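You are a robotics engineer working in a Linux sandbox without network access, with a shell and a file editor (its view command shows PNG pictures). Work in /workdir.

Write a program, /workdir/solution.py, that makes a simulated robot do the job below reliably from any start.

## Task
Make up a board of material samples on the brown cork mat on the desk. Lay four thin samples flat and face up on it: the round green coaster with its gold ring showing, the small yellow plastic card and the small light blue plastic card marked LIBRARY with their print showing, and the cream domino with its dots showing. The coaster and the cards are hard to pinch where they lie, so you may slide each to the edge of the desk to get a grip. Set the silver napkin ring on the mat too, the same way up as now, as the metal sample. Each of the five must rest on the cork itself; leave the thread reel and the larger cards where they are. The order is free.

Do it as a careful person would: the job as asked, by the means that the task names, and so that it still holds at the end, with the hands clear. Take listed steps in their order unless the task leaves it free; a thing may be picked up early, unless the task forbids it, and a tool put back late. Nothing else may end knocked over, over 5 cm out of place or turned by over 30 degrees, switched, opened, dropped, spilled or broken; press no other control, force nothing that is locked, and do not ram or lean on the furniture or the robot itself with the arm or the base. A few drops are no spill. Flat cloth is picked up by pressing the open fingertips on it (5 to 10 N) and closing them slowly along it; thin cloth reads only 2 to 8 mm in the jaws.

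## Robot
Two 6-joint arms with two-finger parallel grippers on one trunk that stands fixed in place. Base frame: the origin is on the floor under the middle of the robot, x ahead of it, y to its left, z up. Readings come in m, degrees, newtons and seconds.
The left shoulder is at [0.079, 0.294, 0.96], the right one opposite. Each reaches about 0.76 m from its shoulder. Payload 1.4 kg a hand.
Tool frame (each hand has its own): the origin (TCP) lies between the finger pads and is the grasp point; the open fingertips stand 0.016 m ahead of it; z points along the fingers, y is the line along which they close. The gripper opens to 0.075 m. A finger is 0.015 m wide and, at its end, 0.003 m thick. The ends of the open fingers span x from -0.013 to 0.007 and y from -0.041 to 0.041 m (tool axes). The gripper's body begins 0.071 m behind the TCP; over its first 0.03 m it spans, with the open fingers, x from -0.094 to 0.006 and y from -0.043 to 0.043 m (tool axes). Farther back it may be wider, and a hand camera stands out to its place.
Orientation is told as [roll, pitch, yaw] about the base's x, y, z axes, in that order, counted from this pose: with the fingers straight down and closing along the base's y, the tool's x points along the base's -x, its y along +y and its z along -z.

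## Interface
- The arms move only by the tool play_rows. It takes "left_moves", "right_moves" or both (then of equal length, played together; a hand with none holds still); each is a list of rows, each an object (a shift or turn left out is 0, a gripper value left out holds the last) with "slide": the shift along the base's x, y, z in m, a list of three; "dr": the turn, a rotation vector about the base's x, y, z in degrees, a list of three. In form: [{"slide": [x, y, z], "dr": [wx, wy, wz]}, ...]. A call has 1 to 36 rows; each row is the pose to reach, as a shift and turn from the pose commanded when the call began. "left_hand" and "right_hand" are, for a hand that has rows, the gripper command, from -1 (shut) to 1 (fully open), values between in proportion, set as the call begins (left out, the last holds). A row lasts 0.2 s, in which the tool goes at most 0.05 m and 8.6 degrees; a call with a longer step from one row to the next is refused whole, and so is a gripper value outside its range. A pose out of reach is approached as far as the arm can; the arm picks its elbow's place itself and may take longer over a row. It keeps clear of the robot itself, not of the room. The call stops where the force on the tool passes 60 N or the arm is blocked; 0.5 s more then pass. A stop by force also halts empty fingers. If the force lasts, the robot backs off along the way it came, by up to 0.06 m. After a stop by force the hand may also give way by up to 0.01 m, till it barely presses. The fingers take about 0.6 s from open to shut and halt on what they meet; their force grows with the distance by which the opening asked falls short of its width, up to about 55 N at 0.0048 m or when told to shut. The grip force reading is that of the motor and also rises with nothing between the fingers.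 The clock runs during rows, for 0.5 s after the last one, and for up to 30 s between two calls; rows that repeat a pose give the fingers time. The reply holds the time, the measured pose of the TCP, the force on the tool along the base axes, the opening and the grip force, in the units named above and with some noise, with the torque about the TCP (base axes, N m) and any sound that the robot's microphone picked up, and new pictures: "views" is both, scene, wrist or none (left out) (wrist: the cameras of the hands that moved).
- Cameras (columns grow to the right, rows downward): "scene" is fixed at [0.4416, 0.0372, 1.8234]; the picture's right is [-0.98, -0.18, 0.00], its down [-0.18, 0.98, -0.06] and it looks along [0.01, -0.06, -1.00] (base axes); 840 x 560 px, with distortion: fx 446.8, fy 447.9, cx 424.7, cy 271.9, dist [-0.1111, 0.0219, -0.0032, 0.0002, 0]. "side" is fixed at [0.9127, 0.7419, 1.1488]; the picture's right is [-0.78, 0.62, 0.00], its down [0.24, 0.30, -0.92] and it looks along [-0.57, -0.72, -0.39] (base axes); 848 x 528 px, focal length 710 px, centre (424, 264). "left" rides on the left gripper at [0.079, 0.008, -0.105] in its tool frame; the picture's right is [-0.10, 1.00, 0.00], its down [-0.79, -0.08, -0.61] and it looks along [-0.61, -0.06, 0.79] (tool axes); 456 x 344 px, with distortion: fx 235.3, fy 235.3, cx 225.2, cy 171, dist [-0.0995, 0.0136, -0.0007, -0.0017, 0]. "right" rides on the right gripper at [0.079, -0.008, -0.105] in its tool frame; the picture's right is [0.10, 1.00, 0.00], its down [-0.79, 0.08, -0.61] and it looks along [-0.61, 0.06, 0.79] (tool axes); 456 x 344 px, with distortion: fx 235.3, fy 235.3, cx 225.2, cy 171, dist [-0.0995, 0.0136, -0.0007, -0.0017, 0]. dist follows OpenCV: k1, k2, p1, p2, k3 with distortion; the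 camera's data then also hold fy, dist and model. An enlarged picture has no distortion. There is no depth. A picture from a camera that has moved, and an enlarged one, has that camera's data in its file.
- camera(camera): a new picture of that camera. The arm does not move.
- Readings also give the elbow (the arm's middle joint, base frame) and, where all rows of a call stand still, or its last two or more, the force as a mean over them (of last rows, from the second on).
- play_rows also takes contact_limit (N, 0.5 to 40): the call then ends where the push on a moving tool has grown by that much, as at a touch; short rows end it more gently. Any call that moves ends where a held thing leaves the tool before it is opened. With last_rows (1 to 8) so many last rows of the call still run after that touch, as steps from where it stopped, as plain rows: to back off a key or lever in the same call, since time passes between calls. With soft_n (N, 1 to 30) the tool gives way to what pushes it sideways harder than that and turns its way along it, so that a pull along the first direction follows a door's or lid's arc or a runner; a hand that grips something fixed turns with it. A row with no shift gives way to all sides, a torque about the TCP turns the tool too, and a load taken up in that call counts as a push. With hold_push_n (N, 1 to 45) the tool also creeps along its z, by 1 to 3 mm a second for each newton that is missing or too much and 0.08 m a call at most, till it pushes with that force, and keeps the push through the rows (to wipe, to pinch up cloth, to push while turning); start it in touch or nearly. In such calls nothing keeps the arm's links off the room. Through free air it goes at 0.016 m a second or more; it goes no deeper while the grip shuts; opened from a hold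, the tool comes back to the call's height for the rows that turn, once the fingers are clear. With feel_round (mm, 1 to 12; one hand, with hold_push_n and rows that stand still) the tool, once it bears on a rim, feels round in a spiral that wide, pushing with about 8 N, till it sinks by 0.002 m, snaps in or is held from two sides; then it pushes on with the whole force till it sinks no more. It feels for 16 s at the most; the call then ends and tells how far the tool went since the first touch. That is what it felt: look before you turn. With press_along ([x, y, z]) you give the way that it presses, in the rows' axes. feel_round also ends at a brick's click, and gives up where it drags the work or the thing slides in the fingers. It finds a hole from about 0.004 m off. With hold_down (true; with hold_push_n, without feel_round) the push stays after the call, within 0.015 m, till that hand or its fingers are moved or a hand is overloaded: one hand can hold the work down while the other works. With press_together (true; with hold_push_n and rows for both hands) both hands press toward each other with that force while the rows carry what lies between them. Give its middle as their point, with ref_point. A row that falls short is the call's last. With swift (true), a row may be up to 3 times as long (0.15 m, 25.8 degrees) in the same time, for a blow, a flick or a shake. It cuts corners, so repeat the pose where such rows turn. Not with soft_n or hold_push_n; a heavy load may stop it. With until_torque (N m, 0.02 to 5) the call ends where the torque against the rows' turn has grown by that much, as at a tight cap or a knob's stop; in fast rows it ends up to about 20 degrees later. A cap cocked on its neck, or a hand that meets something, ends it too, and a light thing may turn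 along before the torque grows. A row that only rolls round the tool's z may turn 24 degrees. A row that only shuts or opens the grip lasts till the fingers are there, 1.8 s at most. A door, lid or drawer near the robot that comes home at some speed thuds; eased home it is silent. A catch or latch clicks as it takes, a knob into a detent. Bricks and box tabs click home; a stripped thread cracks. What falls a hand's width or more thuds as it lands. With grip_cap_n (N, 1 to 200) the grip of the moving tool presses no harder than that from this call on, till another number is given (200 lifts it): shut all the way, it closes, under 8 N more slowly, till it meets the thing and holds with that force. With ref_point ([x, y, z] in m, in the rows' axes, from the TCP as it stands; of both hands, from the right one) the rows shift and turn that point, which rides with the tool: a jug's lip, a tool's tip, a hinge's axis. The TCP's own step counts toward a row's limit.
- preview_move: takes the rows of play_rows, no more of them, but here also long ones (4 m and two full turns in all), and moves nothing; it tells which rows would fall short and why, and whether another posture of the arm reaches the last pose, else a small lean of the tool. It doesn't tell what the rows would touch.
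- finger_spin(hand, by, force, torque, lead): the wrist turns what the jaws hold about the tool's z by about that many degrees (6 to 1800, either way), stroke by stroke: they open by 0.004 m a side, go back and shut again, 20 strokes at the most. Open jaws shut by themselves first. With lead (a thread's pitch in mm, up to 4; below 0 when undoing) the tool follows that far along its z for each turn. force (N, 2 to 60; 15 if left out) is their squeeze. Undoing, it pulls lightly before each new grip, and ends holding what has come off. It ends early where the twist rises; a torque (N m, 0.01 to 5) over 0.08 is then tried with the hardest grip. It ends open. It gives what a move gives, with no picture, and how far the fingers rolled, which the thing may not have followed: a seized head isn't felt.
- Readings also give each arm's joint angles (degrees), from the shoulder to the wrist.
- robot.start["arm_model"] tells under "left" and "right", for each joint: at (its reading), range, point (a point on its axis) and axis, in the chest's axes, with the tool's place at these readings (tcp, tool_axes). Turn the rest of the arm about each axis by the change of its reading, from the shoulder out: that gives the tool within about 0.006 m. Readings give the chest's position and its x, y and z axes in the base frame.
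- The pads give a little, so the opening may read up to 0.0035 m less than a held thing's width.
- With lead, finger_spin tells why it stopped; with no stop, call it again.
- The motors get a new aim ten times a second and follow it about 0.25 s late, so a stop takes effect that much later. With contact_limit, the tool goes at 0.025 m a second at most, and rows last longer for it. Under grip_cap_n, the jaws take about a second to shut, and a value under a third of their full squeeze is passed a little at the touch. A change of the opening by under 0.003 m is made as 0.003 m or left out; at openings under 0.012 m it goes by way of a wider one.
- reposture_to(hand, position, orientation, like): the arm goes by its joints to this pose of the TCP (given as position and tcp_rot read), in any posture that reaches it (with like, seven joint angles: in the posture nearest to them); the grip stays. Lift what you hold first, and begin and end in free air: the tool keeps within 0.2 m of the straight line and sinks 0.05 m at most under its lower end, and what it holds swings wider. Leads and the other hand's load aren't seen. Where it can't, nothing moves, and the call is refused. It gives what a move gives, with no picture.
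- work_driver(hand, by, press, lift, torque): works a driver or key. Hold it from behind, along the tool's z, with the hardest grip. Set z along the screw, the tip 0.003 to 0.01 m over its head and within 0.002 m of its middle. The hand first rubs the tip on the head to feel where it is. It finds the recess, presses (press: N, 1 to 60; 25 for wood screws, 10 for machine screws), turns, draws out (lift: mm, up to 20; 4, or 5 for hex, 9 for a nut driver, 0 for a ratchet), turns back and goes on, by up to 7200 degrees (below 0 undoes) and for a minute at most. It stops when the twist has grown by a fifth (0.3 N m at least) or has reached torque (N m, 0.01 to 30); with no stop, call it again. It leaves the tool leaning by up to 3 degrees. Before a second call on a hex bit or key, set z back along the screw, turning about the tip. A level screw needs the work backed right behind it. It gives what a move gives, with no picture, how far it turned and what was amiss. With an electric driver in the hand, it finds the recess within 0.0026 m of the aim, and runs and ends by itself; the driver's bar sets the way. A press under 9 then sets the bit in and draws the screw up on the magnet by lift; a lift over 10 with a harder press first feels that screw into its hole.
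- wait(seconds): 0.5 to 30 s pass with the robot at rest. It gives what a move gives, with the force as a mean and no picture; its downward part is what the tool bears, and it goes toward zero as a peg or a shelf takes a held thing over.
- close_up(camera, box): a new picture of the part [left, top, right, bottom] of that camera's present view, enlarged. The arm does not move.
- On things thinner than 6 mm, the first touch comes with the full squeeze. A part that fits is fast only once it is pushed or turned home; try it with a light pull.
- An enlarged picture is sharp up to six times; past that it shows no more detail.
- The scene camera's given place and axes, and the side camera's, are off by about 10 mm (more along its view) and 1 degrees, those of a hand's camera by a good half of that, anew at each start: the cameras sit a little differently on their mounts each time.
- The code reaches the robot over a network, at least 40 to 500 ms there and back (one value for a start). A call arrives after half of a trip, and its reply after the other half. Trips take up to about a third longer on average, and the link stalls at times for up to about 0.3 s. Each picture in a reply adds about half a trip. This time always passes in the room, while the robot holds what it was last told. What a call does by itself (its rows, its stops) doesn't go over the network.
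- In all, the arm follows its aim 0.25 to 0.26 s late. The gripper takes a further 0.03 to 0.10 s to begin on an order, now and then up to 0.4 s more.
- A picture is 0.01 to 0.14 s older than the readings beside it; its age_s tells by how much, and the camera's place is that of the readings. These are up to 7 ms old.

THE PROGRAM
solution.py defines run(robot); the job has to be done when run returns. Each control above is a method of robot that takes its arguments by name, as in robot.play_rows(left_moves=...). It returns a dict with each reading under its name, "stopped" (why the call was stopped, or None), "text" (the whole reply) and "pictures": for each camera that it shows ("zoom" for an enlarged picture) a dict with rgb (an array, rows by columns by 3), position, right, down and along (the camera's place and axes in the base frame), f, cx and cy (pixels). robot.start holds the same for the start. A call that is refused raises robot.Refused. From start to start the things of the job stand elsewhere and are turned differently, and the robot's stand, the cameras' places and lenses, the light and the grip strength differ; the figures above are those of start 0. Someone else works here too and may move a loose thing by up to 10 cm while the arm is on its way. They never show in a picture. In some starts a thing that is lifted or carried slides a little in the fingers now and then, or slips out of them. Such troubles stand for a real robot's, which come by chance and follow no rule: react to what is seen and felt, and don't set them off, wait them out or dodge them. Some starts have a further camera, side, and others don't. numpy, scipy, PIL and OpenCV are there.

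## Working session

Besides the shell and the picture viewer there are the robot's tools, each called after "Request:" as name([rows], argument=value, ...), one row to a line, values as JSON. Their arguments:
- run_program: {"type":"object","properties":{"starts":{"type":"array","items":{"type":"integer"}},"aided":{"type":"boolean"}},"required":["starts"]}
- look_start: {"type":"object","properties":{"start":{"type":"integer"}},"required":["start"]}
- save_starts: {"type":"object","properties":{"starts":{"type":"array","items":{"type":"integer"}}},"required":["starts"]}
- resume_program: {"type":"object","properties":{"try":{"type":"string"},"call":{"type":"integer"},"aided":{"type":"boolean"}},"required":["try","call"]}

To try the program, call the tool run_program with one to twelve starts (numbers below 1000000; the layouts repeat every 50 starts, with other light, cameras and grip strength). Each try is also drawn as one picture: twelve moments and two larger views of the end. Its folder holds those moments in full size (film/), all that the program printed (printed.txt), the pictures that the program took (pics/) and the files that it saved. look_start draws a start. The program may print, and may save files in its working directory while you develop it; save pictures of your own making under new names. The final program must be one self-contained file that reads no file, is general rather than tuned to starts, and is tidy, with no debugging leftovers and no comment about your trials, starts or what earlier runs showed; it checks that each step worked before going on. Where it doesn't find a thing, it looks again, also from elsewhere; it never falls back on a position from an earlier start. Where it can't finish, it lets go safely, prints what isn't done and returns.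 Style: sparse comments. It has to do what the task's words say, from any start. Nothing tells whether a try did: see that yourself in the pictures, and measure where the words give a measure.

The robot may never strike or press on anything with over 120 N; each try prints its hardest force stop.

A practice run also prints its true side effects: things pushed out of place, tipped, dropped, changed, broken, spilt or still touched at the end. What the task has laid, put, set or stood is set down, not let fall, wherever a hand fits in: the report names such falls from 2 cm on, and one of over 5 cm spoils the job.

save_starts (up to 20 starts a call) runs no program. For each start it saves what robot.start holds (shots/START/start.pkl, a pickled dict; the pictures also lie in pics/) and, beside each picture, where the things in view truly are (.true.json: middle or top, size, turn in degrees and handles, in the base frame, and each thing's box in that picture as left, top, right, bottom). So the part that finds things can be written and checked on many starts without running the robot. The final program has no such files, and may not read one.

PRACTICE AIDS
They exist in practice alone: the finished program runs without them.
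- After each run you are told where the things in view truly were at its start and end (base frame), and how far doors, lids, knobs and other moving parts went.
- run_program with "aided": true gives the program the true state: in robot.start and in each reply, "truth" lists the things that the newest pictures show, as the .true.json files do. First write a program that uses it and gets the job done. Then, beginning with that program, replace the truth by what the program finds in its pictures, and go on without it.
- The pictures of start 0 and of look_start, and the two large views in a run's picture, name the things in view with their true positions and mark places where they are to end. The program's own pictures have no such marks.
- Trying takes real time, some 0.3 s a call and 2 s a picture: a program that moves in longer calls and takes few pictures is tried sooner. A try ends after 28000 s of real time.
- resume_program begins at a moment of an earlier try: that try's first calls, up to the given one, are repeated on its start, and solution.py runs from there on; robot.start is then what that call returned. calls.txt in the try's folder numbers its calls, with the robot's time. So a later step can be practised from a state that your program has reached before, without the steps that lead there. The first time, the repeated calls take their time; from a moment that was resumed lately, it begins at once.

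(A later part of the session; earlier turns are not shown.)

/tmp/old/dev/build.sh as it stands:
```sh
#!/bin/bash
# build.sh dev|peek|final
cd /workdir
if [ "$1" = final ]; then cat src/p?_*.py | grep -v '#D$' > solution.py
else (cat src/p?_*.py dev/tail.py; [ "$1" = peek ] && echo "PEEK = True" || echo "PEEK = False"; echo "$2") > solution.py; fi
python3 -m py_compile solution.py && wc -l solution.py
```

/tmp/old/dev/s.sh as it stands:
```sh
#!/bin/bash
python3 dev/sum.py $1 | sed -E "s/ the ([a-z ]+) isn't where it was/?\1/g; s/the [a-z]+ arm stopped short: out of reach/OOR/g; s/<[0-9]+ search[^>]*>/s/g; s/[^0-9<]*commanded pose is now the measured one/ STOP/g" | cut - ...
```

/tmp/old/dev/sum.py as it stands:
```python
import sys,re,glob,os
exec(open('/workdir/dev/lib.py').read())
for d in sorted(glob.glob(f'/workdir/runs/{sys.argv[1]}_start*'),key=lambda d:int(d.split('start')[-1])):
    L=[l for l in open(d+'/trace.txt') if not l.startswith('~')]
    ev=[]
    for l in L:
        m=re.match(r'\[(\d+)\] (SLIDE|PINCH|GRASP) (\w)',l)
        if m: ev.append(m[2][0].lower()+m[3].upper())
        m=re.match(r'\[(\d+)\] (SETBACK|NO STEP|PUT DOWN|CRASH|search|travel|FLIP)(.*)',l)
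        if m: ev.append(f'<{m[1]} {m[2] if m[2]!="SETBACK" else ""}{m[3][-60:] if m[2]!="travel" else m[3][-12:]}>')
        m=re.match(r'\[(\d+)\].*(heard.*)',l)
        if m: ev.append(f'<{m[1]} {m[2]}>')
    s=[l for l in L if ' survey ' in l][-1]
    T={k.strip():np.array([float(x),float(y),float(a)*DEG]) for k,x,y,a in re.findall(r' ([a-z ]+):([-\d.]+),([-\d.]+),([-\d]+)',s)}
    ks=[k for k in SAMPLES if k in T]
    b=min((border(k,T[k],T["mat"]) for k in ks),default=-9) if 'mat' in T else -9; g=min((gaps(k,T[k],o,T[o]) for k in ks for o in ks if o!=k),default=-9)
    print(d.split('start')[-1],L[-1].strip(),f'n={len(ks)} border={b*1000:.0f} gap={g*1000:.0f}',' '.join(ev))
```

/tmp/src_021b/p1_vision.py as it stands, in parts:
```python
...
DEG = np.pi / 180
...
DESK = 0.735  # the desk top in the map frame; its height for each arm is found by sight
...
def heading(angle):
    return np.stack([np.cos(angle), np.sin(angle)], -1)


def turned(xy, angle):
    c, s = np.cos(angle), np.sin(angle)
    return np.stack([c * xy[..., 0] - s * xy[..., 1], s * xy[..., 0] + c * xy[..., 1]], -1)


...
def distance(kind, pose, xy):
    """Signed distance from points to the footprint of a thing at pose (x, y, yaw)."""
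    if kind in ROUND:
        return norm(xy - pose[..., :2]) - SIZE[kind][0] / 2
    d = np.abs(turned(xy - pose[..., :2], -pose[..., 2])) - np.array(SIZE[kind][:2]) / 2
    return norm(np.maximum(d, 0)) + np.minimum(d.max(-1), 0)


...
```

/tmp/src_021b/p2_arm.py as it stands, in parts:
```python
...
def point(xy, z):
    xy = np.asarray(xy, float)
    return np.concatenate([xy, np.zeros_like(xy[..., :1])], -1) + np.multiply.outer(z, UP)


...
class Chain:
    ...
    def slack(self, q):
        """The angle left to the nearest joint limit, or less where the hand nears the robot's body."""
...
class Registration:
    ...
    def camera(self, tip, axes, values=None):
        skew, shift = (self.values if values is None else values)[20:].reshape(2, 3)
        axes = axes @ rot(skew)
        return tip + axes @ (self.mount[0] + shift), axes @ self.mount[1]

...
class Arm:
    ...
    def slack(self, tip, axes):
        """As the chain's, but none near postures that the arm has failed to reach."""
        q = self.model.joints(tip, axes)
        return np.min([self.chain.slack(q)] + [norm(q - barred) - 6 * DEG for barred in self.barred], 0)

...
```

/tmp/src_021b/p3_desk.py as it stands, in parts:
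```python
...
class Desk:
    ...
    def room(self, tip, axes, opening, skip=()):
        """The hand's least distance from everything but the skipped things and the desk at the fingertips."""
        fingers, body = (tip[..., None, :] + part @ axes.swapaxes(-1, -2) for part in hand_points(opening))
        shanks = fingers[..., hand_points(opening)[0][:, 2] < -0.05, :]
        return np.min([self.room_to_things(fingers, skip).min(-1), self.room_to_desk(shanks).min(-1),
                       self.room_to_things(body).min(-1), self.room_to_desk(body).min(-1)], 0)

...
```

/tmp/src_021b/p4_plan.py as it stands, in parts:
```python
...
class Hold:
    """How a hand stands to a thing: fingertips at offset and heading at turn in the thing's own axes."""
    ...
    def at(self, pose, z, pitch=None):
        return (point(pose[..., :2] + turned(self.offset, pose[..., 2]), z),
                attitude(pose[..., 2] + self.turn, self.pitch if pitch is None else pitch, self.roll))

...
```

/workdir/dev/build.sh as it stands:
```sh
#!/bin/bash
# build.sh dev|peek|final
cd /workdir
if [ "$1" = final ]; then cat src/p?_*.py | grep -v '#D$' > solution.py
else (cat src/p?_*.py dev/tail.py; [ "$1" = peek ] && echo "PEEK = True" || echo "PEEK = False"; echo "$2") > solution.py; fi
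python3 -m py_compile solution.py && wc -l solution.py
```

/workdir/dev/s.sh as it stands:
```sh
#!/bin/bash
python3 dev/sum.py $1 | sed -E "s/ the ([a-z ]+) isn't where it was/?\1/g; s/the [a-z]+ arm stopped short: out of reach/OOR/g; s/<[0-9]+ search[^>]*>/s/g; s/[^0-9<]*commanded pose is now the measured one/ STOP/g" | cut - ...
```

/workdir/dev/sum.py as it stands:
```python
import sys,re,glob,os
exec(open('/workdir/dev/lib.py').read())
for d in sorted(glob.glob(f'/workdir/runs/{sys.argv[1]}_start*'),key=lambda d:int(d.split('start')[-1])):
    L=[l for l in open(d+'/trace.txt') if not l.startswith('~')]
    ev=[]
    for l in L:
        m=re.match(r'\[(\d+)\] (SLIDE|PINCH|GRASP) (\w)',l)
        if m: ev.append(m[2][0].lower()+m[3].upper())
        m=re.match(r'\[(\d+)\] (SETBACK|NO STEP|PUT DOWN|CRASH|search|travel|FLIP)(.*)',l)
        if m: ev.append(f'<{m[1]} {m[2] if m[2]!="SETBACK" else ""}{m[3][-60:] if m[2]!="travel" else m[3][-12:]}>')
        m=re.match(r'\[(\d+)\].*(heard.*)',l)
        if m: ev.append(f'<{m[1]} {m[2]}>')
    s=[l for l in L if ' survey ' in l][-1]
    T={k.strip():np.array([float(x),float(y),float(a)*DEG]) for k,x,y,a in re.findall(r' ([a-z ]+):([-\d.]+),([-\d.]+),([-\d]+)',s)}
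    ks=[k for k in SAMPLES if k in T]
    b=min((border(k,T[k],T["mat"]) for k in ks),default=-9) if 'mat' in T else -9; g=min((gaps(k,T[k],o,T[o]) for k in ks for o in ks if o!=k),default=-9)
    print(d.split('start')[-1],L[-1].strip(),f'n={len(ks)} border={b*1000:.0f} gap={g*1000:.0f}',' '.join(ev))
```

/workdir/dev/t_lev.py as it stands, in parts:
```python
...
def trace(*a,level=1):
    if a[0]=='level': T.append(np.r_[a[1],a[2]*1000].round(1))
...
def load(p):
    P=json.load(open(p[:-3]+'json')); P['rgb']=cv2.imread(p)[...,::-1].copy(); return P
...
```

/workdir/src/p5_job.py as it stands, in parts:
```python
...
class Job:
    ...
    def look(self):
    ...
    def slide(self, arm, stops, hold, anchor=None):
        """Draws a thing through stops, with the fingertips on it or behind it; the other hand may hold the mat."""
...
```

```bash
cd /workdir; dev/s.sh 022; cat dev/tr.sh; grep -n "SLIDE domino" runs/022_start100/*.txt | head -40; ls runs/022_start100 runs/022_start100/film
```

```text
88 [259] cpu 54.92 n=5 border=11 gap=15 sC pC <77 ?coaster> pC sY sY pY sB pB gD gR
89 [253] cpu 50.13 n=5 border=14 gap=13 sC <58 ?coaster> sC pC sY pY sB pB sD sD gD gR
100 [697] cpu 96.05 n=5 border=-148 gap=1 sC pC sY pY sB pB sD sD sD sD sD gR sD <270 travelh 24.0 0.003> sD sD sD sD <330 travel 24.0 0.0031> sD sD <360 travelh 24.0 0.003> sD <375 travel 24.0 0.0032> sD <390 travelh 24.0 0.003> sD <405 travel 24.0 0.0031> sD sD <435 travel 24.0 0.0031> sD <450 travel 24.0 0.0031> sD <465 travelh 24.0 0.003> sD sD sD sD sD sD sD sD <587 travelh 24.0 0.003> sD sD sD sD sD sD
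101 [256] cpu 55.15 n=5 border=9 gap=10 sC pC sY <117 ?yellow card> sY pY sB pB gD gR
102 [245] cpu 53.88 n=5 border=13 gap=16 sC pC sY sY pY sB pB gD gR
103 [246] cpu 55.59 n=5 border=12 gap=15 sC pC <73 ?coaster> pC sY sY pY sB pB gD gR
104 [257] cpu 54.98 n=5 border=12 gap=11 sC pC sY <104 ?yellow card> sY pY sB pB sD gD gR
105 [220] cpu 46.16 n=5 border=8 gap=18 sC pC sY pY sB pB gD gR
106 [266] cpu 54.58 n=5 border=9 gap=8 sC <62 ?coaster> sC pC sY sY pY sB pB gD gR <237 ?ring> gR
107 [244] cpu 50.1 n=5 border=9 gap=15 sC pC sY pY sB pB sD sD gD gR
108 [228] cpu 47.86 n=5 border=18 gap=17 sC pC sY pY sB pB sD gD gR
109 [239] cpu 49.33 n=5 border=13 gap=21 sC pC sY <108 ?yellow card> sY pY sB pB gD gR
#!/bin/bash
# tr.sh run from to [v]
awk -v a=$2 -v b=$3 -v v=$4 '{ if (match($0,/^~?\[[0-9]+\]/)) { n=substr($0,RSTART,RLENGTH); verbose=(substr(n,1,1)=="~"); gsub(/[^0-9]/,"",n); n+=0 } if (n>=a && n<=b && (v=="v" || !verbose)) print }' runs/$1/trace.txt | grep -v -e 'ring?' -e 'reel?' -e ' peek' | sed -E 's/np.float64//g; s/([0-9]\.[0-9]{4})[0-9]+/\1/g; s/  +/ /g' | cut -c1-230
runs/022_start100/trace.txt:1060:[175] SLIDE domino right [ 0.6849 -0.1059  0.6249 -0.1059] [ 30.  40. -90.] -1.69 0.0
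runs/022_start100/trace.txt:1167:[190] SLIDE domino right [ 0.6849 -0.1059  0.6249 -0.1059] [ 30.  40. -90.] -1.69 0.0
runs/022_start100/trace.txt:1274:[205] SLIDE domino right [ 0.6849 -0.1059  0.6249 -0.1059] [ 30.  40. -90.] -1.69 0.0
runs/022_start100/trace.txt:1383:[220] SLIDE domino right [ 0.6849 -0.1059  0.6249 -0.1059] [ 30.  40. -90.] -1.69 0.0
runs/022_start100/trace.txt:1488:[235] SLIDE domino right [ 0.6849 -0.1059  0.6249 -0.1059] [ 30.  40. -90.] -1.69 0.0
runs/022_start100/trace.txt:1719:[270] SLIDE domino right [ 0.6849 -0.1059  0.6249 -0.1059] [ 30.  40. -90.] -1.69 0.0
runs/022_start100/trace.txt:1826:[285] SLIDE domino right [ 0.6849 -0.1059  0.6249 -0.1059] [ 30.  40. -90.] -1.69 0.0
runs/022_start100/trace.txt:1933:[300] SLIDE domino right [ 0.6849 -0.1059  0.6249 -0.1059] [ 30.  40. -90.] -1.69 0.0
runs/022_start100/trace.txt:2039:[315] SLIDE domino right [ 0.6849 -0.1059  0.6249 -0.1059] [ 30.  40. -90.] -1.69 0.0
runs/022_start100/trace.txt:2145:[330] SLIDE domino right [ 0.6849 -0.1059  0.6249 -0.1059] [ 30.  40. -90.] -1.69 0.0
runs/022_start100/trace.txt:2251:[345] SLIDE domino right [ 0.6849 -0.1059  0.6249 -0.1059] [ 30.  40. -90.] -1.69 0.0
runs/022_start100/trace.txt:2358:[360] SLIDE domino right [ 0.6849 -0.1059  0.6249 -0.1059] [ 30.  40. -90.] -1.69 0.0
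runs/022_start100/trace.txt:2466:[375] SLIDE domino right [ 0.6849 -0.1059  0.6249 -0.1059] [ 30.  40. -90.] -1.69 0.0
runs/022_start100/trace.txt:2573:[390] SLIDE domino right [ 0.6849 -0.1059  0.6249 -0.1059] [ 30.  40. -90.] -1.69 0.0
runs/022_start100/trace.txt:2680:[405] SLIDE domino right [ 0.6851 -0.1058  0.6251 -0.1058] [ 30.  40. -90.] -1.69 0.0
runs/022_start100/trace.txt:2787:[420] SLIDE domino right [ 0.6851 -0.1058  0.6251 -0.1058] [ 30.  40. -90.] -1.69 0.0
runs/022_start100/trace.txt:2893:[435] SLIDE domino right [ 0.6851 -0.1058  0.6251 -0.1058] [ 30.  40. -90.] -1.69 0.0
runs/022_start100/trace.txt:3000:[450] SLIDE domino right [ 0.6851 -0.1058  0.6251 -0.1058] [ 30.  40. -90.] -1.69 0.0
runs/022_start100/trace.txt:3106:[465] SLIDE domino right [ 0.6851 -0.1058  0.6251 -0.1058] [ 30.  40. -90.] -1.69 0.0
runs/022_start100/trace.txt:3212:[480] SLIDE domino right [ 0.6851 -0.1056  0.6251 -0.1056] [ 30.  40. -90.] -1.69 0.0
runs/022_start100/trace.txt:3319:[495] SLIDE domino right [ 0.6851 -0.1056  0.6251 -0.1056] [ 30.  40. -90.] -1.69 0.0
runs/022_start100/trace.txt:3426:[510] SLIDE domino right [ 0.6851 -0.1056  0.6251 -0.1056] [ 30.  40. -90.] -1.69 0.0
runs/022_start100/trace.txt:3532:[525] SLIDE domino right [ 0.6851 -0.1056  0.6251 -0.1056] [ 30.  40. -90.] -1.69 0.0
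runs/022_start100/trace.txt:3642:[541] SLIDE domino right [ 0.6851 -0.1056  0.6251 -0.1056] [ 30.  40. -90.] -1.69 0.0
runs/022_start100/trace.txt:3750:[556] SLIDE domino right [ 0.6851 -0.1056  0.6251 -0.1056] [ 30.  40. -90.] -1.69 0.0
runs/022_start100/trace.txt:3857:[571] SLIDE domino right [ 0.6851 -0.1056  0.6251 -0.1056] [ 30.  40. -90.] -1.69 0.0
runs/022_start100/trace.txt:3966:[587] SLIDE domino right [ 0.6851 -0.1056  0.6251 -0.1056] [ 30.  40. -90.] -1.69 0.0
runs/022_start100/trace.txt:4072:[602] SLIDE domino right [ 0.6852 -0.1055  0.6252 -0.1055] [ 30.  40. -90.] -1.7 0.0
runs/022_start100/trace.txt:4181:[618] SLIDE domino right [ 0.6852 -0.1055  0.6252 -0.1055] [ 30.  40. -90.] -1.7 0.0
runs/022_start100/trace.txt:4289:[633] SLIDE domino right [ 0.6852 -0.1055  0.6252 -0.1055] [ 30.  40. -90.] -1.7 0.0
runs/022_start100/trace.txt:4394:[648] SLIDE domino right [ 0.6855 -0.1054  0.6255 -0.1054] [ 30.  40. -90.] -1.7 0.0
runs/022_start100/trace.txt:4503:[664] SLIDE domino right [ 0.6855 -0.1054  0.6255 -0.1054] [ 30.  40. -90.] -1.7 0.0
runs/022_start100/trace.txt:4611:[680] SLIDE domino right [ 0.6855 -0.1054  0.6255 -0.1054] [ 30.  40. -90.] -1.7 0.0
runs/022_start100:
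calls.txt
film
film.png
map006.jpg
map031.jpg
map056.jpg
map073.jpg
map097.jpg
map114.jpg
map136.jpg
map153.jpg
map175.jpg
map190.jpg
map205.jpg
map220.jpg
map235.jpg
map250.jpg
map270.jpg
map285.jpg
map300.jpg
map315.jpg
map330.jpg
map345.jpg
map360.jpg
map375.jpg
map390.jpg
map405.jpg
map420.jpg
map435.jpg
map450.jpg
map465.jpg
map480.jpg
map495.jpg
map510.jpg
map525.jpg
map541.jpg
map556.jpg
map571.jpg
map587.jpg
map602.jpg
map618.jpg
map633.jpg
map648.jpg
map664.jpg
map680.jpg
map697.jpg
moves.pkl
pics
printed.txt
sights.pkl
solution.py
top006.pkl
top031.pkl
top056.pkl
top073.pkl
top097.pkl
top114.pkl
top136.pkl
top153.pkl
top175.pkl
top190.pkl
top205.pkl
top220.pkl
top235.pkl
top250.pkl
top270.pkl
top285.pkl
top300.pkl
top315.pkl
top330.pkl
top345.pkl
top360.pkl
top375.pkl
top390.pkl
top405.pkl
top420.pkl
top435.pkl
top450.pkl
top465.pkl
top480.pkl
top495.pkl
top510.pkl
top525.pkl
top541.pkl
top556.pkl
top571.pkl
top587.pkl
top602.pkl
top618.pkl
top633.pkl
top648.pkl
top664.pkl
top680.pkl
top697.pkl
trace.txt

runs/022_start100/film:
00_0s.png
01_91s.png
02_197s.png
03_329s.png
04_497s.png
05_622s.png
06_741s.png
07_920s.png
08_1100s.png
09_1221s.png
10_1311s.png
11_1374s.png
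```

View /workdir/runs/022_start100/film.png

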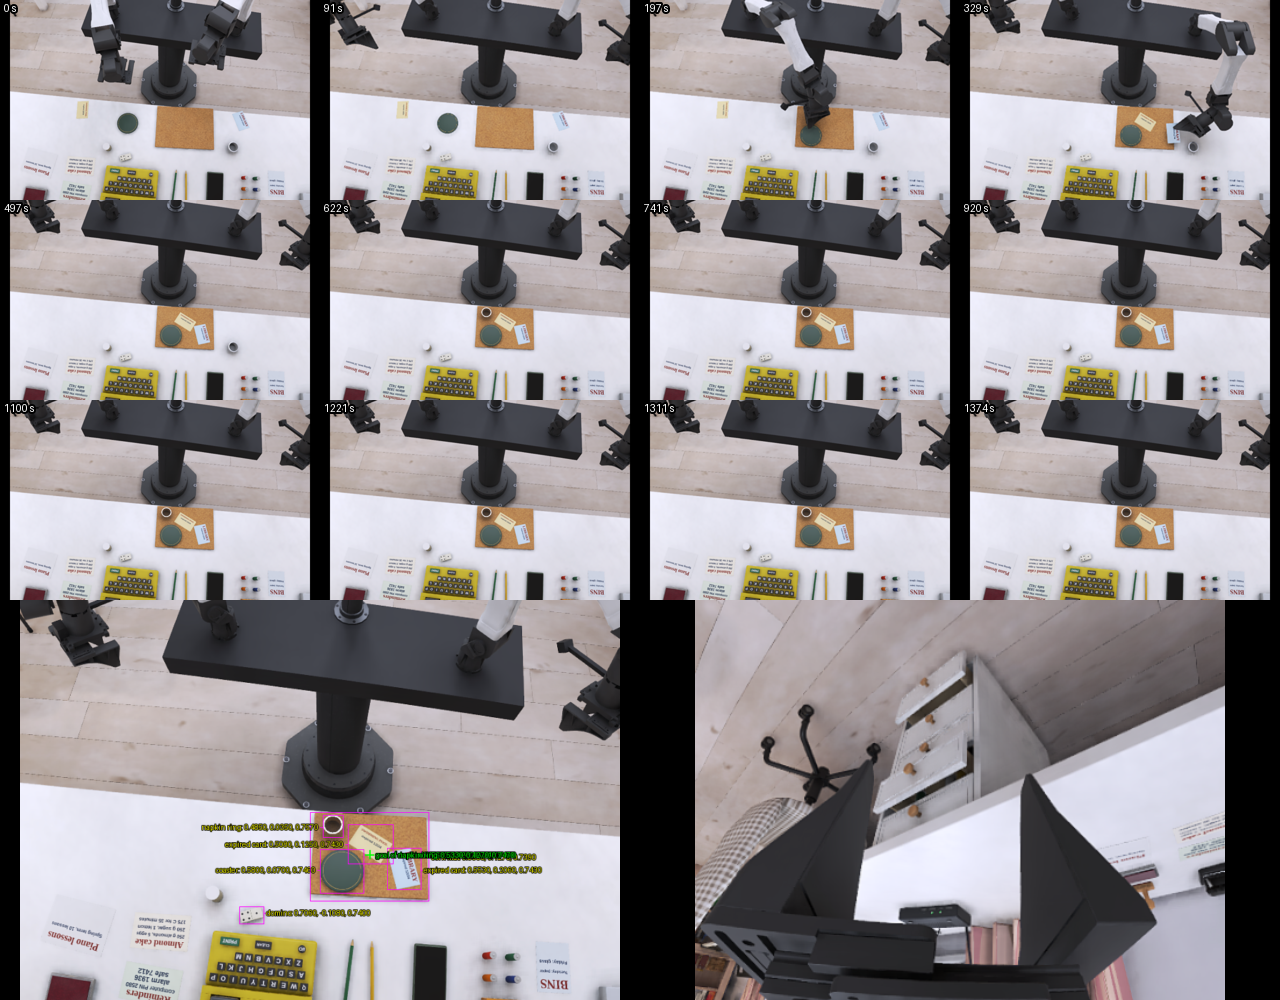

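```bash
cd /workdir && dev/tr.sh 022_start100 170 192 v | grep -v -e 'outlined?' | head -90; sed -n 172,192p runs/022_start100/calls.txt | cut -c1-200; cat dev/tail.py
```

```text
~[170] play left 343.1 [0.4846 0.2609 0.8106] w 0.03 0.1 F [0.3, 0.1, -2.4]
~[170] travel left [ 49.38 -91.08 99.25 71.86 -0.76 4.31] arch 0.0 0
~[171] play left 347.1 [0.2049 0.5062 0.9293] w 0.0749 0.0 F [3.4, 3.8, 2.3]
[175] survey [0.9975 0.0702] 0.424 mat:0.510,0.130,96 domino:0.685,-0.106,-65 ring:0.570,0.347,0 reel:0.659,-0.190,0 coaster:0.559,0.073,90 yellow card:0.486,0.127,66 blue card:0.530,0.208,21
[175] SLIDE domino right [ 0.6849 -0.1059 0.6249 -0.1059] [ 30. 40. -90.] -1.69 0.0
~[175] travel right [ 16.97 -27.18 55.82 15.48 10.05 -94.29] arch 24.0 0.0029
~[176] play right 357.1 [ 0.6737 -0.1152 0.8009] w 0.0 41.8 F [-3.1, -1.4, 2.7]
~[177] play right 358.2 [ 0.6739 -0.1092 0.7956] w 0.0 41.9 F [-0.7, -1.2, 0.7]
[178] sight: nothing
[178] domino score 0.6842
[178] there? domino [-0.2524 -0.2007]
~[179] play right 360.4 [ 0.6943 -0.1014 0.7542] w 0.0 41.4 F [0.0, -1.3, 0.5]
~[179] miss [ 0.2124 -0.551 0.1317]
[179] reached [ 0.6942 -0.1011 0.7542] miss [ 0.2124 -0.551 0.1317]
~[180] play right 362.2 [ 0.6953 -0.1007 0.7481] w 0.0 41.8 F [-8.4, -3.2, 3.9]
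~[181] play right 363.8 [ 0.6928 -0.1018 0.7442] w 0.0 41.5 F [-1.4, -0.7, 6.4]
[181] pressed [-1.19 -1.23 -1.91]
~[182] play right 365.5 [ 0.637 -0.103 0.7378] w 0.0 41.8 F [9.1, 2.0, -1.3]
[182] slid [-5.3 -2.53 -9.03] now [ 2.7 -2.53] 0.0 slip None
~[183] play right 366.5 [ 0.6353 -0.1024 0.7369] w 0.0 41.7 F [9.7, 2.2, -0.7]
[183] slid [-4.27 -2.96 -9.23] now [ 1.28 -1.82] 0.0 slip None
~[184] play right 368.2 [ 0.6373 -0.1039 0.754 ] w 0.0 42.0 F [6.4, 2.0, -4.2]
~[185] play right 369.8 [ 0.6194 -0.115 0.8049] w 0.0 41.1 F [5.5, 2.3, -3.3]
~[185] travel right [-49.39 -91.05 99.22 71.87 0.76 -4.32] arch 0.0 0
~[186] play right 376.9 [ 0.2022 -0.5131 0.9298] w 0.0749 0.1 F [3.5, -3.1, 1.3]
[190] survey [0.9975 0.0702] 0.424 mat:0.510,0.130,96 domino:0.685,-0.106,-65 ring:0.570,0.347,0 reel:0.659,-0.190,0 coaster:0.559,0.073,90 yellow card:0.486,0.127,66 blue card:0.530,0.208,21
[190] SLIDE domino right [ 0.6849 -0.1059 0.6249 -0.1059] [ 30. 40. -90.] -1.69 0.0
~[190] travel right [ 16.97 -27.18 55.82 15.48 10.05 -94.29] arch 24.0 0.003
~[191] play right 387.0 [ 0.6746 -0.115 0.8009] w 0.0 39.3 F [-10.4, -3.2, 2.6]
~[192] play right 388.1 [ 0.6738 -0.1091 0.7964] w 0.0 39.6 F [-3.7, -0.8, 1.6]
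172 347.3 s camera
173 347.5 s close_up
174 347.7 s close_up
175 347.9 s close_up
176 357.1 s play_rows
177 358.2 s play_rows
178 358.3 s camera
179 360.4 s play_rows
180 362.2 s play_rows
181 363.8 s play_rows
182 365.5 s play_rows
183 366.5 s play_rows
184 368.2 s play_rows
185 369.8 s play_rows
186 376.9 s play_rows
187 377.1 s camera
188 377.3 s close_up
189 377.5 s close_up
190 377.8 s close_up
191 387.0 s play_rows
192 388.1 s play_rows


# ---- development hooks
import pickle, time, traceback
np.set_printoptions(precision=4, suppress=True, linewidth=250)
_T = open("trace.txt", "w"); _S = {"n": 0, "t": 0}
def _f(a):
    if isinstance(a, (np.ndarray, float, np.floating)):
        a = np.asarray(a, float); return str(np.round(a, 4 if a.size and np.nanmax(abs(a)) < 1.0 else 2))
    return str(a)
def trace(*a, level=1):
    _T.write(("" if level == 1 else "~") + f"[{_S['n']}] " + " ".join(map(_f, a)) + "\n"); _T.flush()
_L = open("moves.pkl", "wb")
def trace_reply(arm, r):
    s = arm.side; aims = arm.__dict__.pop("sent", None)
    pickle.dump(dict(n=_S["n"], side=s, aims=aims, q=arm.q, F=r[s + "_contact_force"], T=r[s + "_wrist_torque"], way=arm.way.copy(), values=arm.model.values), _L); _L.flush()
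    x = [l for l in r["text"].split("\n") if not l.startswith(("left_", "right_", "chest", "time")) and "allow a turn" not in l and "mean" not in l]
    trace("  play", s, r["time_s"], arm.pose[0], "w", arm.opening, r[s + "_grasp_force"], "F", r[s + "_contact_force"], *x, level=1 if x else 2)
_G = open("sights.pkl", "wb")
def trace_sight(desk, arm, outlines, fit, tip, axes):
    pickle.dump(dict(n=_S["n"], side=arm.side, q=arm.q, way=arm.way, mount=arm.model.mount, values=arm.model.values, x=fit.x, fun=fit.fun, tip=tip, axes=axes, held=0.003 < arm.opening < 0.06 and arm.squeeze > 10 or arm.squeeze > 1.12 * arm.idle_squeeze,
        outlines=[(o.kind, o.rays, o.pixel_angle, desk.things[o.kind], desk.foot(o.kind)) for o in outlines], info=fit.jac.T @ fit.jac, things=dict(desk.things)), _G); _G.flush()
def trace_survey(desk):
    trace("survey", desk.inward, desk.offset, " ".join(f"{k}:{p[0]:.3f},{p[1]:.3f},{p[2]/DEG:.0f}" for k, p in desk.things.items()))
    im = desk.top.rgb[..., ::-1].copy(); im[(desk.clutter > 0) & (desk.clutter < 0.0015)] = (0, 255, 0)
    for k, p in desk.things.items():
        cv2.polylines(im, [desk.top.pixel(rim(k, p), desk.foot(k) + SIZE[k][2]).round().astype(np.int32)], True, (255, 0, 0), 1)
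    n, o = desk.inward, desk.offset
    cv2.polylines(im, [desk.top.pixel(np.array([[(o - n[1] * y) / n[0], y] for y in (-.7, .7)])).round().astype(np.int32)], True, (0, 0, 255), 1)
    cv2.imwrite(f"map{_S['n']:03d}.jpg", im)
    t = desk.top; pickle.dump((cv2.imencode(".png", t.rgb)[1], t.origin, t.axes, t.matrix, t.white, dict(desk.things), n, o, _S.get("truth")), open(f"top{_S['n']:03d}.pkl", "wb"))
def peek(P, half=70):
    r = _S["robot"]
    if not PEEK or "side" not in r.start["pictures"]: return
    v = View.of(r.start["pictures"]["side"]); u, w = v.pixel(np.asarray(P[:2]), P[2])
    half = int(min(170, half * 0.6 / norm(v.origin - P)))
    u = int(np.clip(u, half * 1.6, 847 - half * 1.6)); w = int(np.clip(w, half, 527 - half))
    r.close_up(camera="side", box=[int(u - half * 1.6), w - half, int(u + half * 1.6), w + half]); trace("peek")
class _Spy:
    def __init__(s, r): s._r = r; s.start = r.start; s.Refused = r.Refused
    def __getattr__(s, name):
        def call(**kw):
            out = getattr(s._r, name)(**kw); _S["n"] += 1
            if out.get("truth"):
                _S["truth"] = out["truth"]
                for x in out["truth"]:
                    if x["name"] in ("coaster", "cork mat", "expired card", "domino", "napkin ring"):
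                        key = (x["name"], tuple(x["centre"]), x.get("yaw"), x.get("tilt"))
                        if key not in _S: _S[key] = 1; trace("    TRUE", *key)
            return out
        return call
_run = run
def run(robot):
    _S["robot"] = _Spy(robot); t = time.process_time()
    try: _run(_S["robot"])
    except Exception: trace("CRASH", traceback.format_exc()); raise
    finally: trace("cpu", time.process_time() - t)
```

```bash
cd /workdir && grep -h "SLIDE domino" runs/01[5-9]*/trace.txt runs/02*/trace.txt | grep -v "0.68[45][0-9] -0.105" | cut -c1-140; grep -c "SLIDE domino" runs/01[5-9]*/trace.txt runs/02*/trace.txt | grep -v ':0'
```

```text
[171] SLIDE domino right [ 0.7242 -0.1662  0.6642 -0.1662] [ 0. 45. 90.] -1.61 0.0
[294] SLIDE domino right [ 0.6705 -0.0994  0.6405 -0.1294] [20. 45.  0.] -0.8759 0.0
[210] SLIDE domino right [ 0.688 -0.088  0.658 -0.088] [20. 45.  0.] -1.33 0.0
[204] SLIDE domino right [ 0.7361 -0.2141  0.6761 -0.2141] [ 20.  40. -90.] -1.76 0.0
[218] SLIDE domino right [ 0.7211 -0.2149  0.6611 -0.2149] [ 20.  40. -90.] -1.59 0.0
[232] SLIDE domino right [ 0.7122 -0.2153  0.6822 -0.2153] [10. 45.  0.] -1.43 0.0
[183] SLIDE domino right [ 0.6992 -0.0362  0.6392 -0.1562] [10. 35. 90.] -2.07 0.0
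[198] SLIDE domino right [ 0.6921 -0.0671  0.6621 -0.0671] [20. 45.  0.] -1.28 0.0
[175] SLIDE domino right [ 0.7196 -0.1947  0.6596 -0.1947] [ 20.  40. -90.] -1.75 0.0
[189] SLIDE domino right [ 0.7077 -0.1947  0.6477 -0.1947] [-10.  40.  90.] -1.6 0.0
[172] SLIDE domino right [ 0.692  -0.0243  0.632  -0.1443] [10. 35. 90.] -2.05 0.0
[184] SLIDE domino right [ 0.7076 -0.1638  0.6476 -0.1638] [10. 40.  0.] -1.8 0.0
[197] SLIDE domino right [ 0.7074 -0.1638  0.6474 -0.1638] [ 0. 45. 90.] -1.74 0.0
runs/017_start39/trace.txt:1
runs/018_start26/trace.txt:1
runs/019_start54/trace.txt:1
runs/019_start57/trace.txt:3
runs/019_start58/trace.txt:1
runs/022_start100/trace.txt:33
runs/022_start104/trace.txt:1
runs/022_start107/trace.txt:2
runs/022_start108/trace.txt:1
runs/022_start89/trace.txt:2
```

```bash
cd /workdir && cat dev/x_nudge.py | head -40; cat dev/x_body.py | head -50; grep -n "SLIDE domino" -A12 runs/022_start107/trace.txt runs/022_start89/trace.txt runs/022_start108/trace.txt runs/019_start57/trace.txt runs/019_start58/trace.txt runs/017_start39/trace.txt | grep -e SLIDE -e pressed | cut -c1-150; for r in 022_start107 022_start89 022_start108 019_start57 019_start58 017_start39; do echo $r side=$(ls runs/$r/pics | grep -c side); grep -e "SLIDE domino" -e pressed -e slid -e survey -e "GRASP domino" runs/$r/trace.txt | sed -n '/SLIDE domino/,/GRASP domino/p' | sed -E 's/survey.*(domino:[^ ]+).*/\1/' | cut -c1-140; done
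```

```text
_w = Job.work
def _work(self):
    global SAMPLES
    SAMPLES = FLAT
    _w(self)
    desk = self.desk
    for kind in ("yellow card", "coaster", "blue card"):
        try:
            pose = desk.things[kind]
            ends = pose + point(0.02 * heading(np.arange(12) * 30 * DEG), 0.0)
            room = np.min([border(kind, ends, o) + 0.01 if n == "mat" else gaps(kind, ends, n, o) for n, o in desk.things.items() if n != kind], 0)
            stops = [pose, ends[room.argmax()]]
            for arm in self.arms_for(kind):
                press, anchor = plan_press(desk, arm, kind, stops), plan_anchor(desk, self.other(arm), stops)
                if press and anchor:
                    self.slide(arm, stops, press, anchor); break
                trace("NO STEP", kind, bool(press), bool(anchor))
        except Setback as e: trace("SETBACK", e)
        self.look()
Job.work = _work
def _work(self):
    rng = np.random.default_rng(1); out = []
    for arm in self.arms:
        c = arm.chain
        home = c.inverse(c.base + [0.33, 0, -0.08], attitude(0.0, 50 * DEG))
        self.travel(arm, home, 0.045)
        origin, frame = c.forward(arm.aim)
        n = 0
        while n < (330 if arm.side == "right" else 170):
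            axes = attitude(rng.uniform(-70, 70) * DEG, rng.uniform(8, 55 if n % 5 else 90) * DEG, rng.choice([-1, 1] if n % 5 else [0]) * np.pi / 2)
            y, z = c.base[1] + rng.uniform(-0.3, 0.3), rng.choice([0.71, 0.735, 0.76, 0.81])
            xs = np.arange(0.46, 0.2, -0.008)
            q = c.inverse(np.column_stack([xs, 0 * xs + y, 0 * xs + z]), axes)
            ok = np.minimum(q - c.limits[:, 0], c.limits[:, 1] - q).min(-1) > 2 * DEG
            k = np.argmin(ok) if not ok.all() else len(ok)
            q = q[:min(k, 31)]
            if len(q) < 6: continue
            p = np.cumsum(q[-1, 1:3])
            if c.neck + np.cos(p) @ c.lengths[:2] > 0.26 and rng.random() < 0.8: continue
            path = np.vstack([np.linspace(arm.aim, q[0], 6)[1:-1], q])
            rows = [{"slide": (tip - a @ TIP - origin + frame @ TIP).tolist(), "dr": (rotvec(a @ frame.T) / DEG).tolist()} for tip, a in zip(*c.forward(path))]
            try: r = self.robot.preview_move(**{arm.side + "_moves": rows})
            except self.robot.Refused as e: r = {"text": "REFUSED " + str(e)}
            out.append((arm.side, path, r["text"])); n += 1
        self.travel(arm, arm.rest, OPEN)
        pickle.dump(out, open("body.pkl", "wb"))
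Job.work = _work
runs/022_start107/trace.txt:1022:[175] SLIDE domino right [ 0.7196 -0.1947  0.6596 -0.1947] [ 20.  40. -90.] -1.75 0.0
runs/022_start107/trace.txt-1033-[180] pressed [0.2595 0.1417 0.4336]
runs/022_start107/trace.txt:1123:[189] SLIDE domino right [ 0.7077 -0.1947  0.6477 -0.1947] [-10.  40.  90.] -1.6 0.0
runs/022_start107/trace.txt-1134-[194] pressed [-0.83  0.76 -2.24]
runs/022_start89/trace.txt:1255:[184] SLIDE domino right [ 0.7076 -0.1638  0.6476 -0.1638] [10. 40.  0.] -1.8 0.0
runs/022_start89/trace.txt-1266-[189] pressed [-0.28 -0.75 -1.76]
runs/022_start89/trace.txt:1366:[197] SLIDE domino right [ 0.7074 -0.1638  0.6474 -0.1638] [ 0. 45. 90.] -1.74 0.0
runs/022_start89/trace.txt-1377-[202] pressed [-1.63  0.02 -2.58]
runs/022_start108/trace.txt:1039:[172] SLIDE domino right [ 0.692  -0.0243  0.632  -0.1443] [10. 35. 90.] -2.05 0.0
runs/022_start108/trace.txt-1050-[177] pressed [-1.68 -0.62 -2.54]
runs/019_start57/trace.txt:1343:[204] SLIDE domino right [ 0.7361 -0.2141  0.6761 -0.2141] [ 20.  40. -90.] -1.76 0.0
runs/019_start57/trace.txt-1353-[209] pressed [0.9015 0.6518 0.3703]
runs/019_start57/trace.txt:1456:[218] SLIDE domino right [ 0.7211 -0.2149  0.6611 -0.2149] [ 20.  40. -90.] -1.59 0.0
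runs/019_start57/trace.txt-1466-[223] pressed [-0.44  0.45 -1.28]
runs/019_start57/trace.txt:1568:[232] SLIDE domino right [ 0.7122 -0.2153  0.6822 -0.2153] [10. 45.  0.] -1.43 0.0
runs/019_start57/trace.txt-1580-[237] pressed [ 1.37 -0.18 -1.85]
runs/019_start58/trace.txt:1114:[183] SLIDE domino right [ 0.6992 -0.0362  0.6392 -0.1562] [10. 35. 90.] -2.07 0.0
runs/019_start58/trace.txt-1125-[188] pressed [-0.91 -1.41 -2.83]
runs/017_start39/trace.txt:1147:[171] SLIDE domino right [ 0.7242 -0.1662  0.6642 -0.1662] [ 0. 45. 90.] -1.61 0.0
runs/017_start39/trace.txt-1157-[176] pressed [-1.73 -0.17 -2.63]
022_start107 side=2
[175] SLIDE domino right [ 0.7196 -0.1947  0.6596 -0.1947] [ 20.  40. -90.] -1.75 0.0
[180] pressed [0.2595 0.1417 0.4336]
[181] slid [-5.74 -1.17 -9.52] now [ 2.26 -1.17] 0.0 slip None
[182] slid [-4.4  -1.33 -9.32] now [ 1.55 -0.37] 0.0 slip None
[189] domino:0.708,-0.195,-116
[189] SLIDE domino right [ 0.7077 -0.1947  0.6477 -0.1947] [-10.  40.  90.] -1.6 0.0
[194] pressed [-0.83  0.76 -2.24]
[195] slid [-0.27  1.58 -3.  ] now [7.73 1.58] 0.0 slip None
[196] slid [-1.82  0.82 -2.89] now [-1.39 -0.73] 0.0 slip None
[203] domino:0.645,-0.196,-107
[203] GRASP domino right 0.048 46.0 -1.01 [ 13.7  -22.5   48.67  28.3  -21.51  20.47]
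022_start89 side=2
[184] SLIDE domino right [ 0.7076 -0.1638  0.6476 -0.1638] [10. 40.  0.] -1.8 0.0
[189] pressed [-0.28 -0.75 -1.76]
[190] slid [-1.87 -1.41 -8.1 ] now [ 6.13 -1.41] 0.0 slip None
[191] slid [-2.98 -1.86 -8.37] now [-0.9531 -0.4863] 0.0 slip None
[197] domino:0.707,-0.164,-99
[197] SLIDE domino right [ 0.7074 -0.1638  0.6474 -0.1638] [ 0. 45. 90.] -1.74 0.0
[202] pressed [-1.63  0.02 -2.58]
[203] slid [-0.58  0.01 -1.96] now [7.42 0.01] 0.0 slip None
[204] slid [-2.19 -0.21 -1.82] now [-1.61 -0.23] 0.0 slip None
[210] domino:0.650,-0.166,-98
[210] GRASP domino right 0.048 46.0 -0.988 [ 15.68 -22.83  49.31  23.13 -16.04  17.39]
022_start108 side=2
[172] SLIDE domino right [ 0.692  -0.0243  0.632  -0.1443] [10. 35. 90.] -2.05 0.0
[177] pressed [-1.68 -0.62 -2.54]
[178] slid [-1.7  -0.16 -1.73] now [27.   57.23] 0.0 slip None
[179] slid [-1.73  1.11 -1.41] now [3.39 8.52] 0.0 slip None
[180] slid [-1.91  0.79 -1.61] now [-0.1683 -0.2869] 0.0 slip None
[187] domino:0.639,-0.138,-81
[187] GRASP domino right 0.048 48.0 -1.13 [ 15.81 -23.74  47.75  26.24  -4.68   5.1 ]
019_start57 side=2
[204] SLIDE domino right [ 0.7361 -0.2141  0.6761 -0.2141] [ 20.  40. -90.] -1.76 0.0
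[209] pressed [0.9015 0.6518 0.3703]
[210] slid [-4.51 -0.94 -9.39] now [ 3.49 -0.94] 0.0 slip None
[211] slid [-5.23 -1.27 -9.59] now [-0.5972 -0.3657] 0.0 slip None
[218] domino:0.721,-0.215,-115
[218] SLIDE domino right [ 0.7211 -0.2149  0.6611 -0.2149] [ 20.  40. -90.] -1.59 0.0
[223] pressed [-0.44  0.45 -1.28]
[224] slid [-3.77 -1.14 -9.29] now [ 4.23 -1.14] 0.0 slip None
[225] slid [-4.18 -1.35 -9.45] now [-0.2599 -0.2483] 0.0 slip None
[232] domino:0.712,-0.215,-115
[232] SLIDE domino right [ 0.7122 -0.2153  0.6822 -0.2153] [10. 45.  0.] -1.43 0.0
[237] pressed [ 1.37 -0.18 -1.85]
[238] slid [-4.13  0.01 -5.53] now [3.87 0.01] 0.0 slip None
[239] slid [-4.8  -0.13 -6.32] now [-0.6679 -0.1361] 0.0 slip None
[246] domino:0.665,-0.213,-109
[246] GRASP domino right 0.048 46.0 -1.09 [ 14.4  -20.62  44.55  31.37 -23.37  22.94]
019_start58 side=2
[183] SLIDE domino right [ 0.6992 -0.0362  0.6392 -0.1562] [10. 35. 90.] -2.07 0.0
[188] pressed [-0.91 -1.41 -2.83]
[189] slid [-1.26 -1.38 -2.4 ] now [27.43 56.01] 0.0 slip None
[190] slid [-0.32 -2.05 -2.26] now [4.46 6.51] 0.0 slip None
[191] slid [-1.03 -2.04 -2.46] now [-0.6668  0.0758] 0.0 slip None
[199] domino:0.642,-0.153,-81
[199] GRASP domino right 0.048 48.0 -0.9123 [ 15.45 -24.64  49.77  24.86  -4.09   4.6 ]
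017_start39 side=2
[171] SLIDE domino right [ 0.7242 -0.1662  0.6642 -0.1662] [ 0. 45. 90.] -1.61 0.0
[176] pressed [-1.73 -0.17 -2.63]
[177] slid [-0.95 -2.63 -2.17] now [ 7.05 -2.63] 0.0 slip None
[178] slid [-2.33 -2.59 -2.35] now [-0.9294 -0.1282] 0.0 slip None
[184] domino:0.670,-0.167,-103
[184] GRASP domino right 0.048 46.0 -1.08 [ 16.38 -20.95  45.03  27.01 -19.69  22.2 ]
```

```bash
cd /workdir && cat > dev/x_hook.py <<'EOF'
def _work(self):
    desk = self.desk
    self.arms[0].registered = True
    self.look()
    arm = self.arms[1]
    for roll, pitch, beyond in CONFIGS:
        try:
            pose = desk.things["domino"]
            yaw = np.arctan2(*(pose[:2] - arm.chain.base[:2])[::-1])
            far = max(d for d in np.arange(0, 0.03, 0.0005) if distance("domino", pose, pose[:2] + d * heading(yaw)) <= 0)
            lead = (far + beyond / 1000) * heading(yaw)
            hold = Hold("domino", turned(lead, -pose[2]), yaw - pose[2], pitch * DEG, roll * DEG, 0)
            stops = [pose, pose - point(0.015 * heading(yaw), 0.0)]
            tip, axes = hold.at(pose, DESK + 0.008)
            trace("CONFIG", roll, pitch, beyond, "far", far, "slack", arm.slack(tip, axes) / DEG, "room", desk.room(tip, axes, 0, ("domino",)))
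            if arm.slack(tip, axes) < 2 * DEG or desk.room(tip, axes, 0, ("domino",)) < -0.001: continue
            self.slide(arm, stops, hold)
        except Setback as e: trace("SETBACK", e)
        self.look()
        trace("RESULT", roll, pitch, beyond, turned((desk.things["domino"] - pose)[:2], -yaw) * 1000, (desk.things["domino"] - pose)[2] / DEG)
Job.work = _work
EOF
dev/build.sh peek "$(cat dev/x_hook.py; echo 'CONFIGS=[(-90,40,-6),(-90,40,0),(90,40,0),(-90,35,6),(-90,35,12),(-90,35,18),(90,35,6),(90,35,12),(-90,30,12),(-90,30,18),(0,45,-4),(0,45,4),(-90,45,-6),(-90,45,0),(-90,45,6)]')"
```

```text
1926 solution.py
```

Request:
resume_program(try="022_start107", call=171, aided=true)

```text
start 107: the program crashed; ended at 343 s after 0 calls; force stops 0; side effects: none; picture: runs/023_start107/film.png
truly, at the start (base frame, m): coaster middle [0.527, -0.173, 0.731], turned -178.0 degrees; cork mat middle [0.571, 0.004, 0.732], turned -4.0 degrees; expired card middle [0.552, -0.301, 0.729], turned 44.0 degrees; expired card middle [0.625, 0.235, 0.729], turned -166.0 degrees; domino middle [0.724, -0.204, 0.732], turned 65.0 degrees; napkin ring middle [0.588, 0.321, 0.742], turned -64.0 degrees
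truly, at the end (base frame, m): coaster middle [0.632, -0.037, 0.738], turned -149.0 degrees; cork mat middle [0.571, 0.004, 0.732], turned -4.0 degrees; expired card middle [0.547, 0.044, 0.736], turned 78.0 degrees; expired card middle [0.509, -0.035, 0.736], turned 167.0 degrees; domino middle [0.724, -0.204, 0.732], turned 65.0 degrees; napkin ring middle [0.588, 0.321, 0.742], turned -64.0 degrees
truly, parts that move: label printer power button slides from 0 (shut) to 2 (open) mm: -0 at the start, -0 to -0 on the way, -0 at the end; label printer z key slides from 0 (shut) to 2 (open) mm: -0 at the start, -0 to -0 on the way, -0 at the end; label printer clear button slides from 0 (shut) to 2 (open) mm: -0 at the start, -0 to -0 on the way, -0 at the end; label printer x key slides from 0 (shut) to 2 (open) mm: -0 at the start, -0 to -0 on the way, -0 at the end; battery tester test button slides from 0 (shut) to 2 (open) mm: -0 at the start, -0 to -0 on the way, -0 at the end; label printer print button slides from 0 (shut) to 2 (open) mm: -0 at the start, -0 to -0 on the way, -0 at the end; label printer c key slides from 0 (shut) to 2 (open) mm: -0 at the start, -0 to -0 on the way, -0 at the end; label printer v key slides from 0 (shut) to 2 (open) mm: -0 at the start, -0 to -0 on the way, -0 at the end
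Traceback (most recent call last):
  File "solution.py", line 1901, in run
    try: _run(_S["robot"])
         ~~~~^^^^^^^^^^^^^
  File "solution.py", line 1846, in run
    Job(robot).work()
    ~~~^^^^^^^
  File "solution.py", line 1473, in __init__
    self.robot, self.desk = robot, Desk(robot)
                                   ~~~~^^^^^^^
  File "solution.py", line 821, in __init__
    view = View.of(robot.start["pictures"]["scene"])
                   ~~~~~~~~~~~~~~~~~~~~~~~^^^^^^^^^
KeyError: 'scene'
```

```bash
cd /workdir && python3 - <<'EOF'
import pickle
s = pickle.load(open('shots/7/start.pkl','rb'))
open('dev/x_resume.py','w').write('''_MODEL = %r
_init = Job.__init__
def _resumed(self, robot):
    robot.start = dict(robot.start)
    robot.start.setdefault("arm_model", _MODEL)
    robot.start["pictures"] = {}
    for name in ("scene", "left", "right", "side"):
        with suppress(Exception): robot.start["pictures"][name] = robot.camera(camera=name)["pictures"][name]
    _init(self, robot)
Job.__init__ = _resumed
''' % (s['arm_model'],))
EOF
dev/build.sh peek "$(cat dev/x_resume.py dev/x_hook.py; echo 'CONFIGS=[(-90,40,-6),(-90,40,0),(90,40,0),(-90,35,6),(-90,35,12),(-90,35,18),(90,35,6),(90,35,12),(-90,30,12),(-90,30,18),(0,45,-4),(0,45,4),(-90,45,-6),(-90,45,0),(-90,45,6)]')"
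```

```text
1936 solution.py
```

Request:
resume_program(try="022_start107", call=171, aided=true)

```text
start 107: the program ran to its end; ended at 740 s after 254 calls; force stops 0; side effects: none; picture: runs/024_start107/film.png
truly, at the start (base frame, m): coaster middle [0.527, -0.173, 0.731], turned -178.0 degrees; cork mat middle [0.571, 0.004, 0.732], turned -4.0 degrees; expired card middle [0.552, -0.301, 0.729], turned 44.0 degrees; expired card middle [0.625, 0.235, 0.729], turned -166.0 degrees; domino middle [0.724, -0.204, 0.732], turned 65.0 degrees; napkin ring middle [0.588, 0.321, 0.742], turned -64.0 degrees
truly, at the end (base frame, m): coaster middle [0.632, -0.037, 0.738], turned -149.0 degrees; cork mat middle [0.571, 0.004, 0.732], turned -4.0 degrees; expired card middle [0.547, 0.044, 0.736], turned 78.0 degrees; expired card middle [0.509, -0.035, 0.736], turned 167.0 degrees; domino middle [0.535, -0.236, 0.732], turned 70.0 degrees; napkin ring middle [0.588, 0.321, 0.742], turned -64.0 degrees
truly, parts that move: label printer power button slides from 0 (shut) to 2 (open) mm: -0 at the start, -0 to -0 on the way, -0 at the end; label printer clear button slides from 0 (shut) to 2 (open) mm: -0 at the start, -0 to -0 on the way, -0 at the end; label printer print button slides from 0 (shut) to 2 (open) mm: -0 at the start, -0 to -0 on the way, -0 at the end; label printer x key slides from 0 (shut) to 2 (open) mm: -0 at the start, -0 to -0 on the way, -0 at the end; label printer c key slides from 0 (shut) to 2 (open) mm: -0 at the start, -0 to -0 on the way, -0 at the end; label printer z key slides from 0 (shut) to 2 (open) mm: -0 at the start, -0 to -0 on the way, -0 at the end; label printer v key slides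 from 0 (shut) to 2 (open) mm: -0 at the start, -0 to -0 on the way, -0 at the end; label printer b key slides from 0 (shut) to 2 (open) mm: -0 at the start, -0 to -0 on the way, -0 at the end
```

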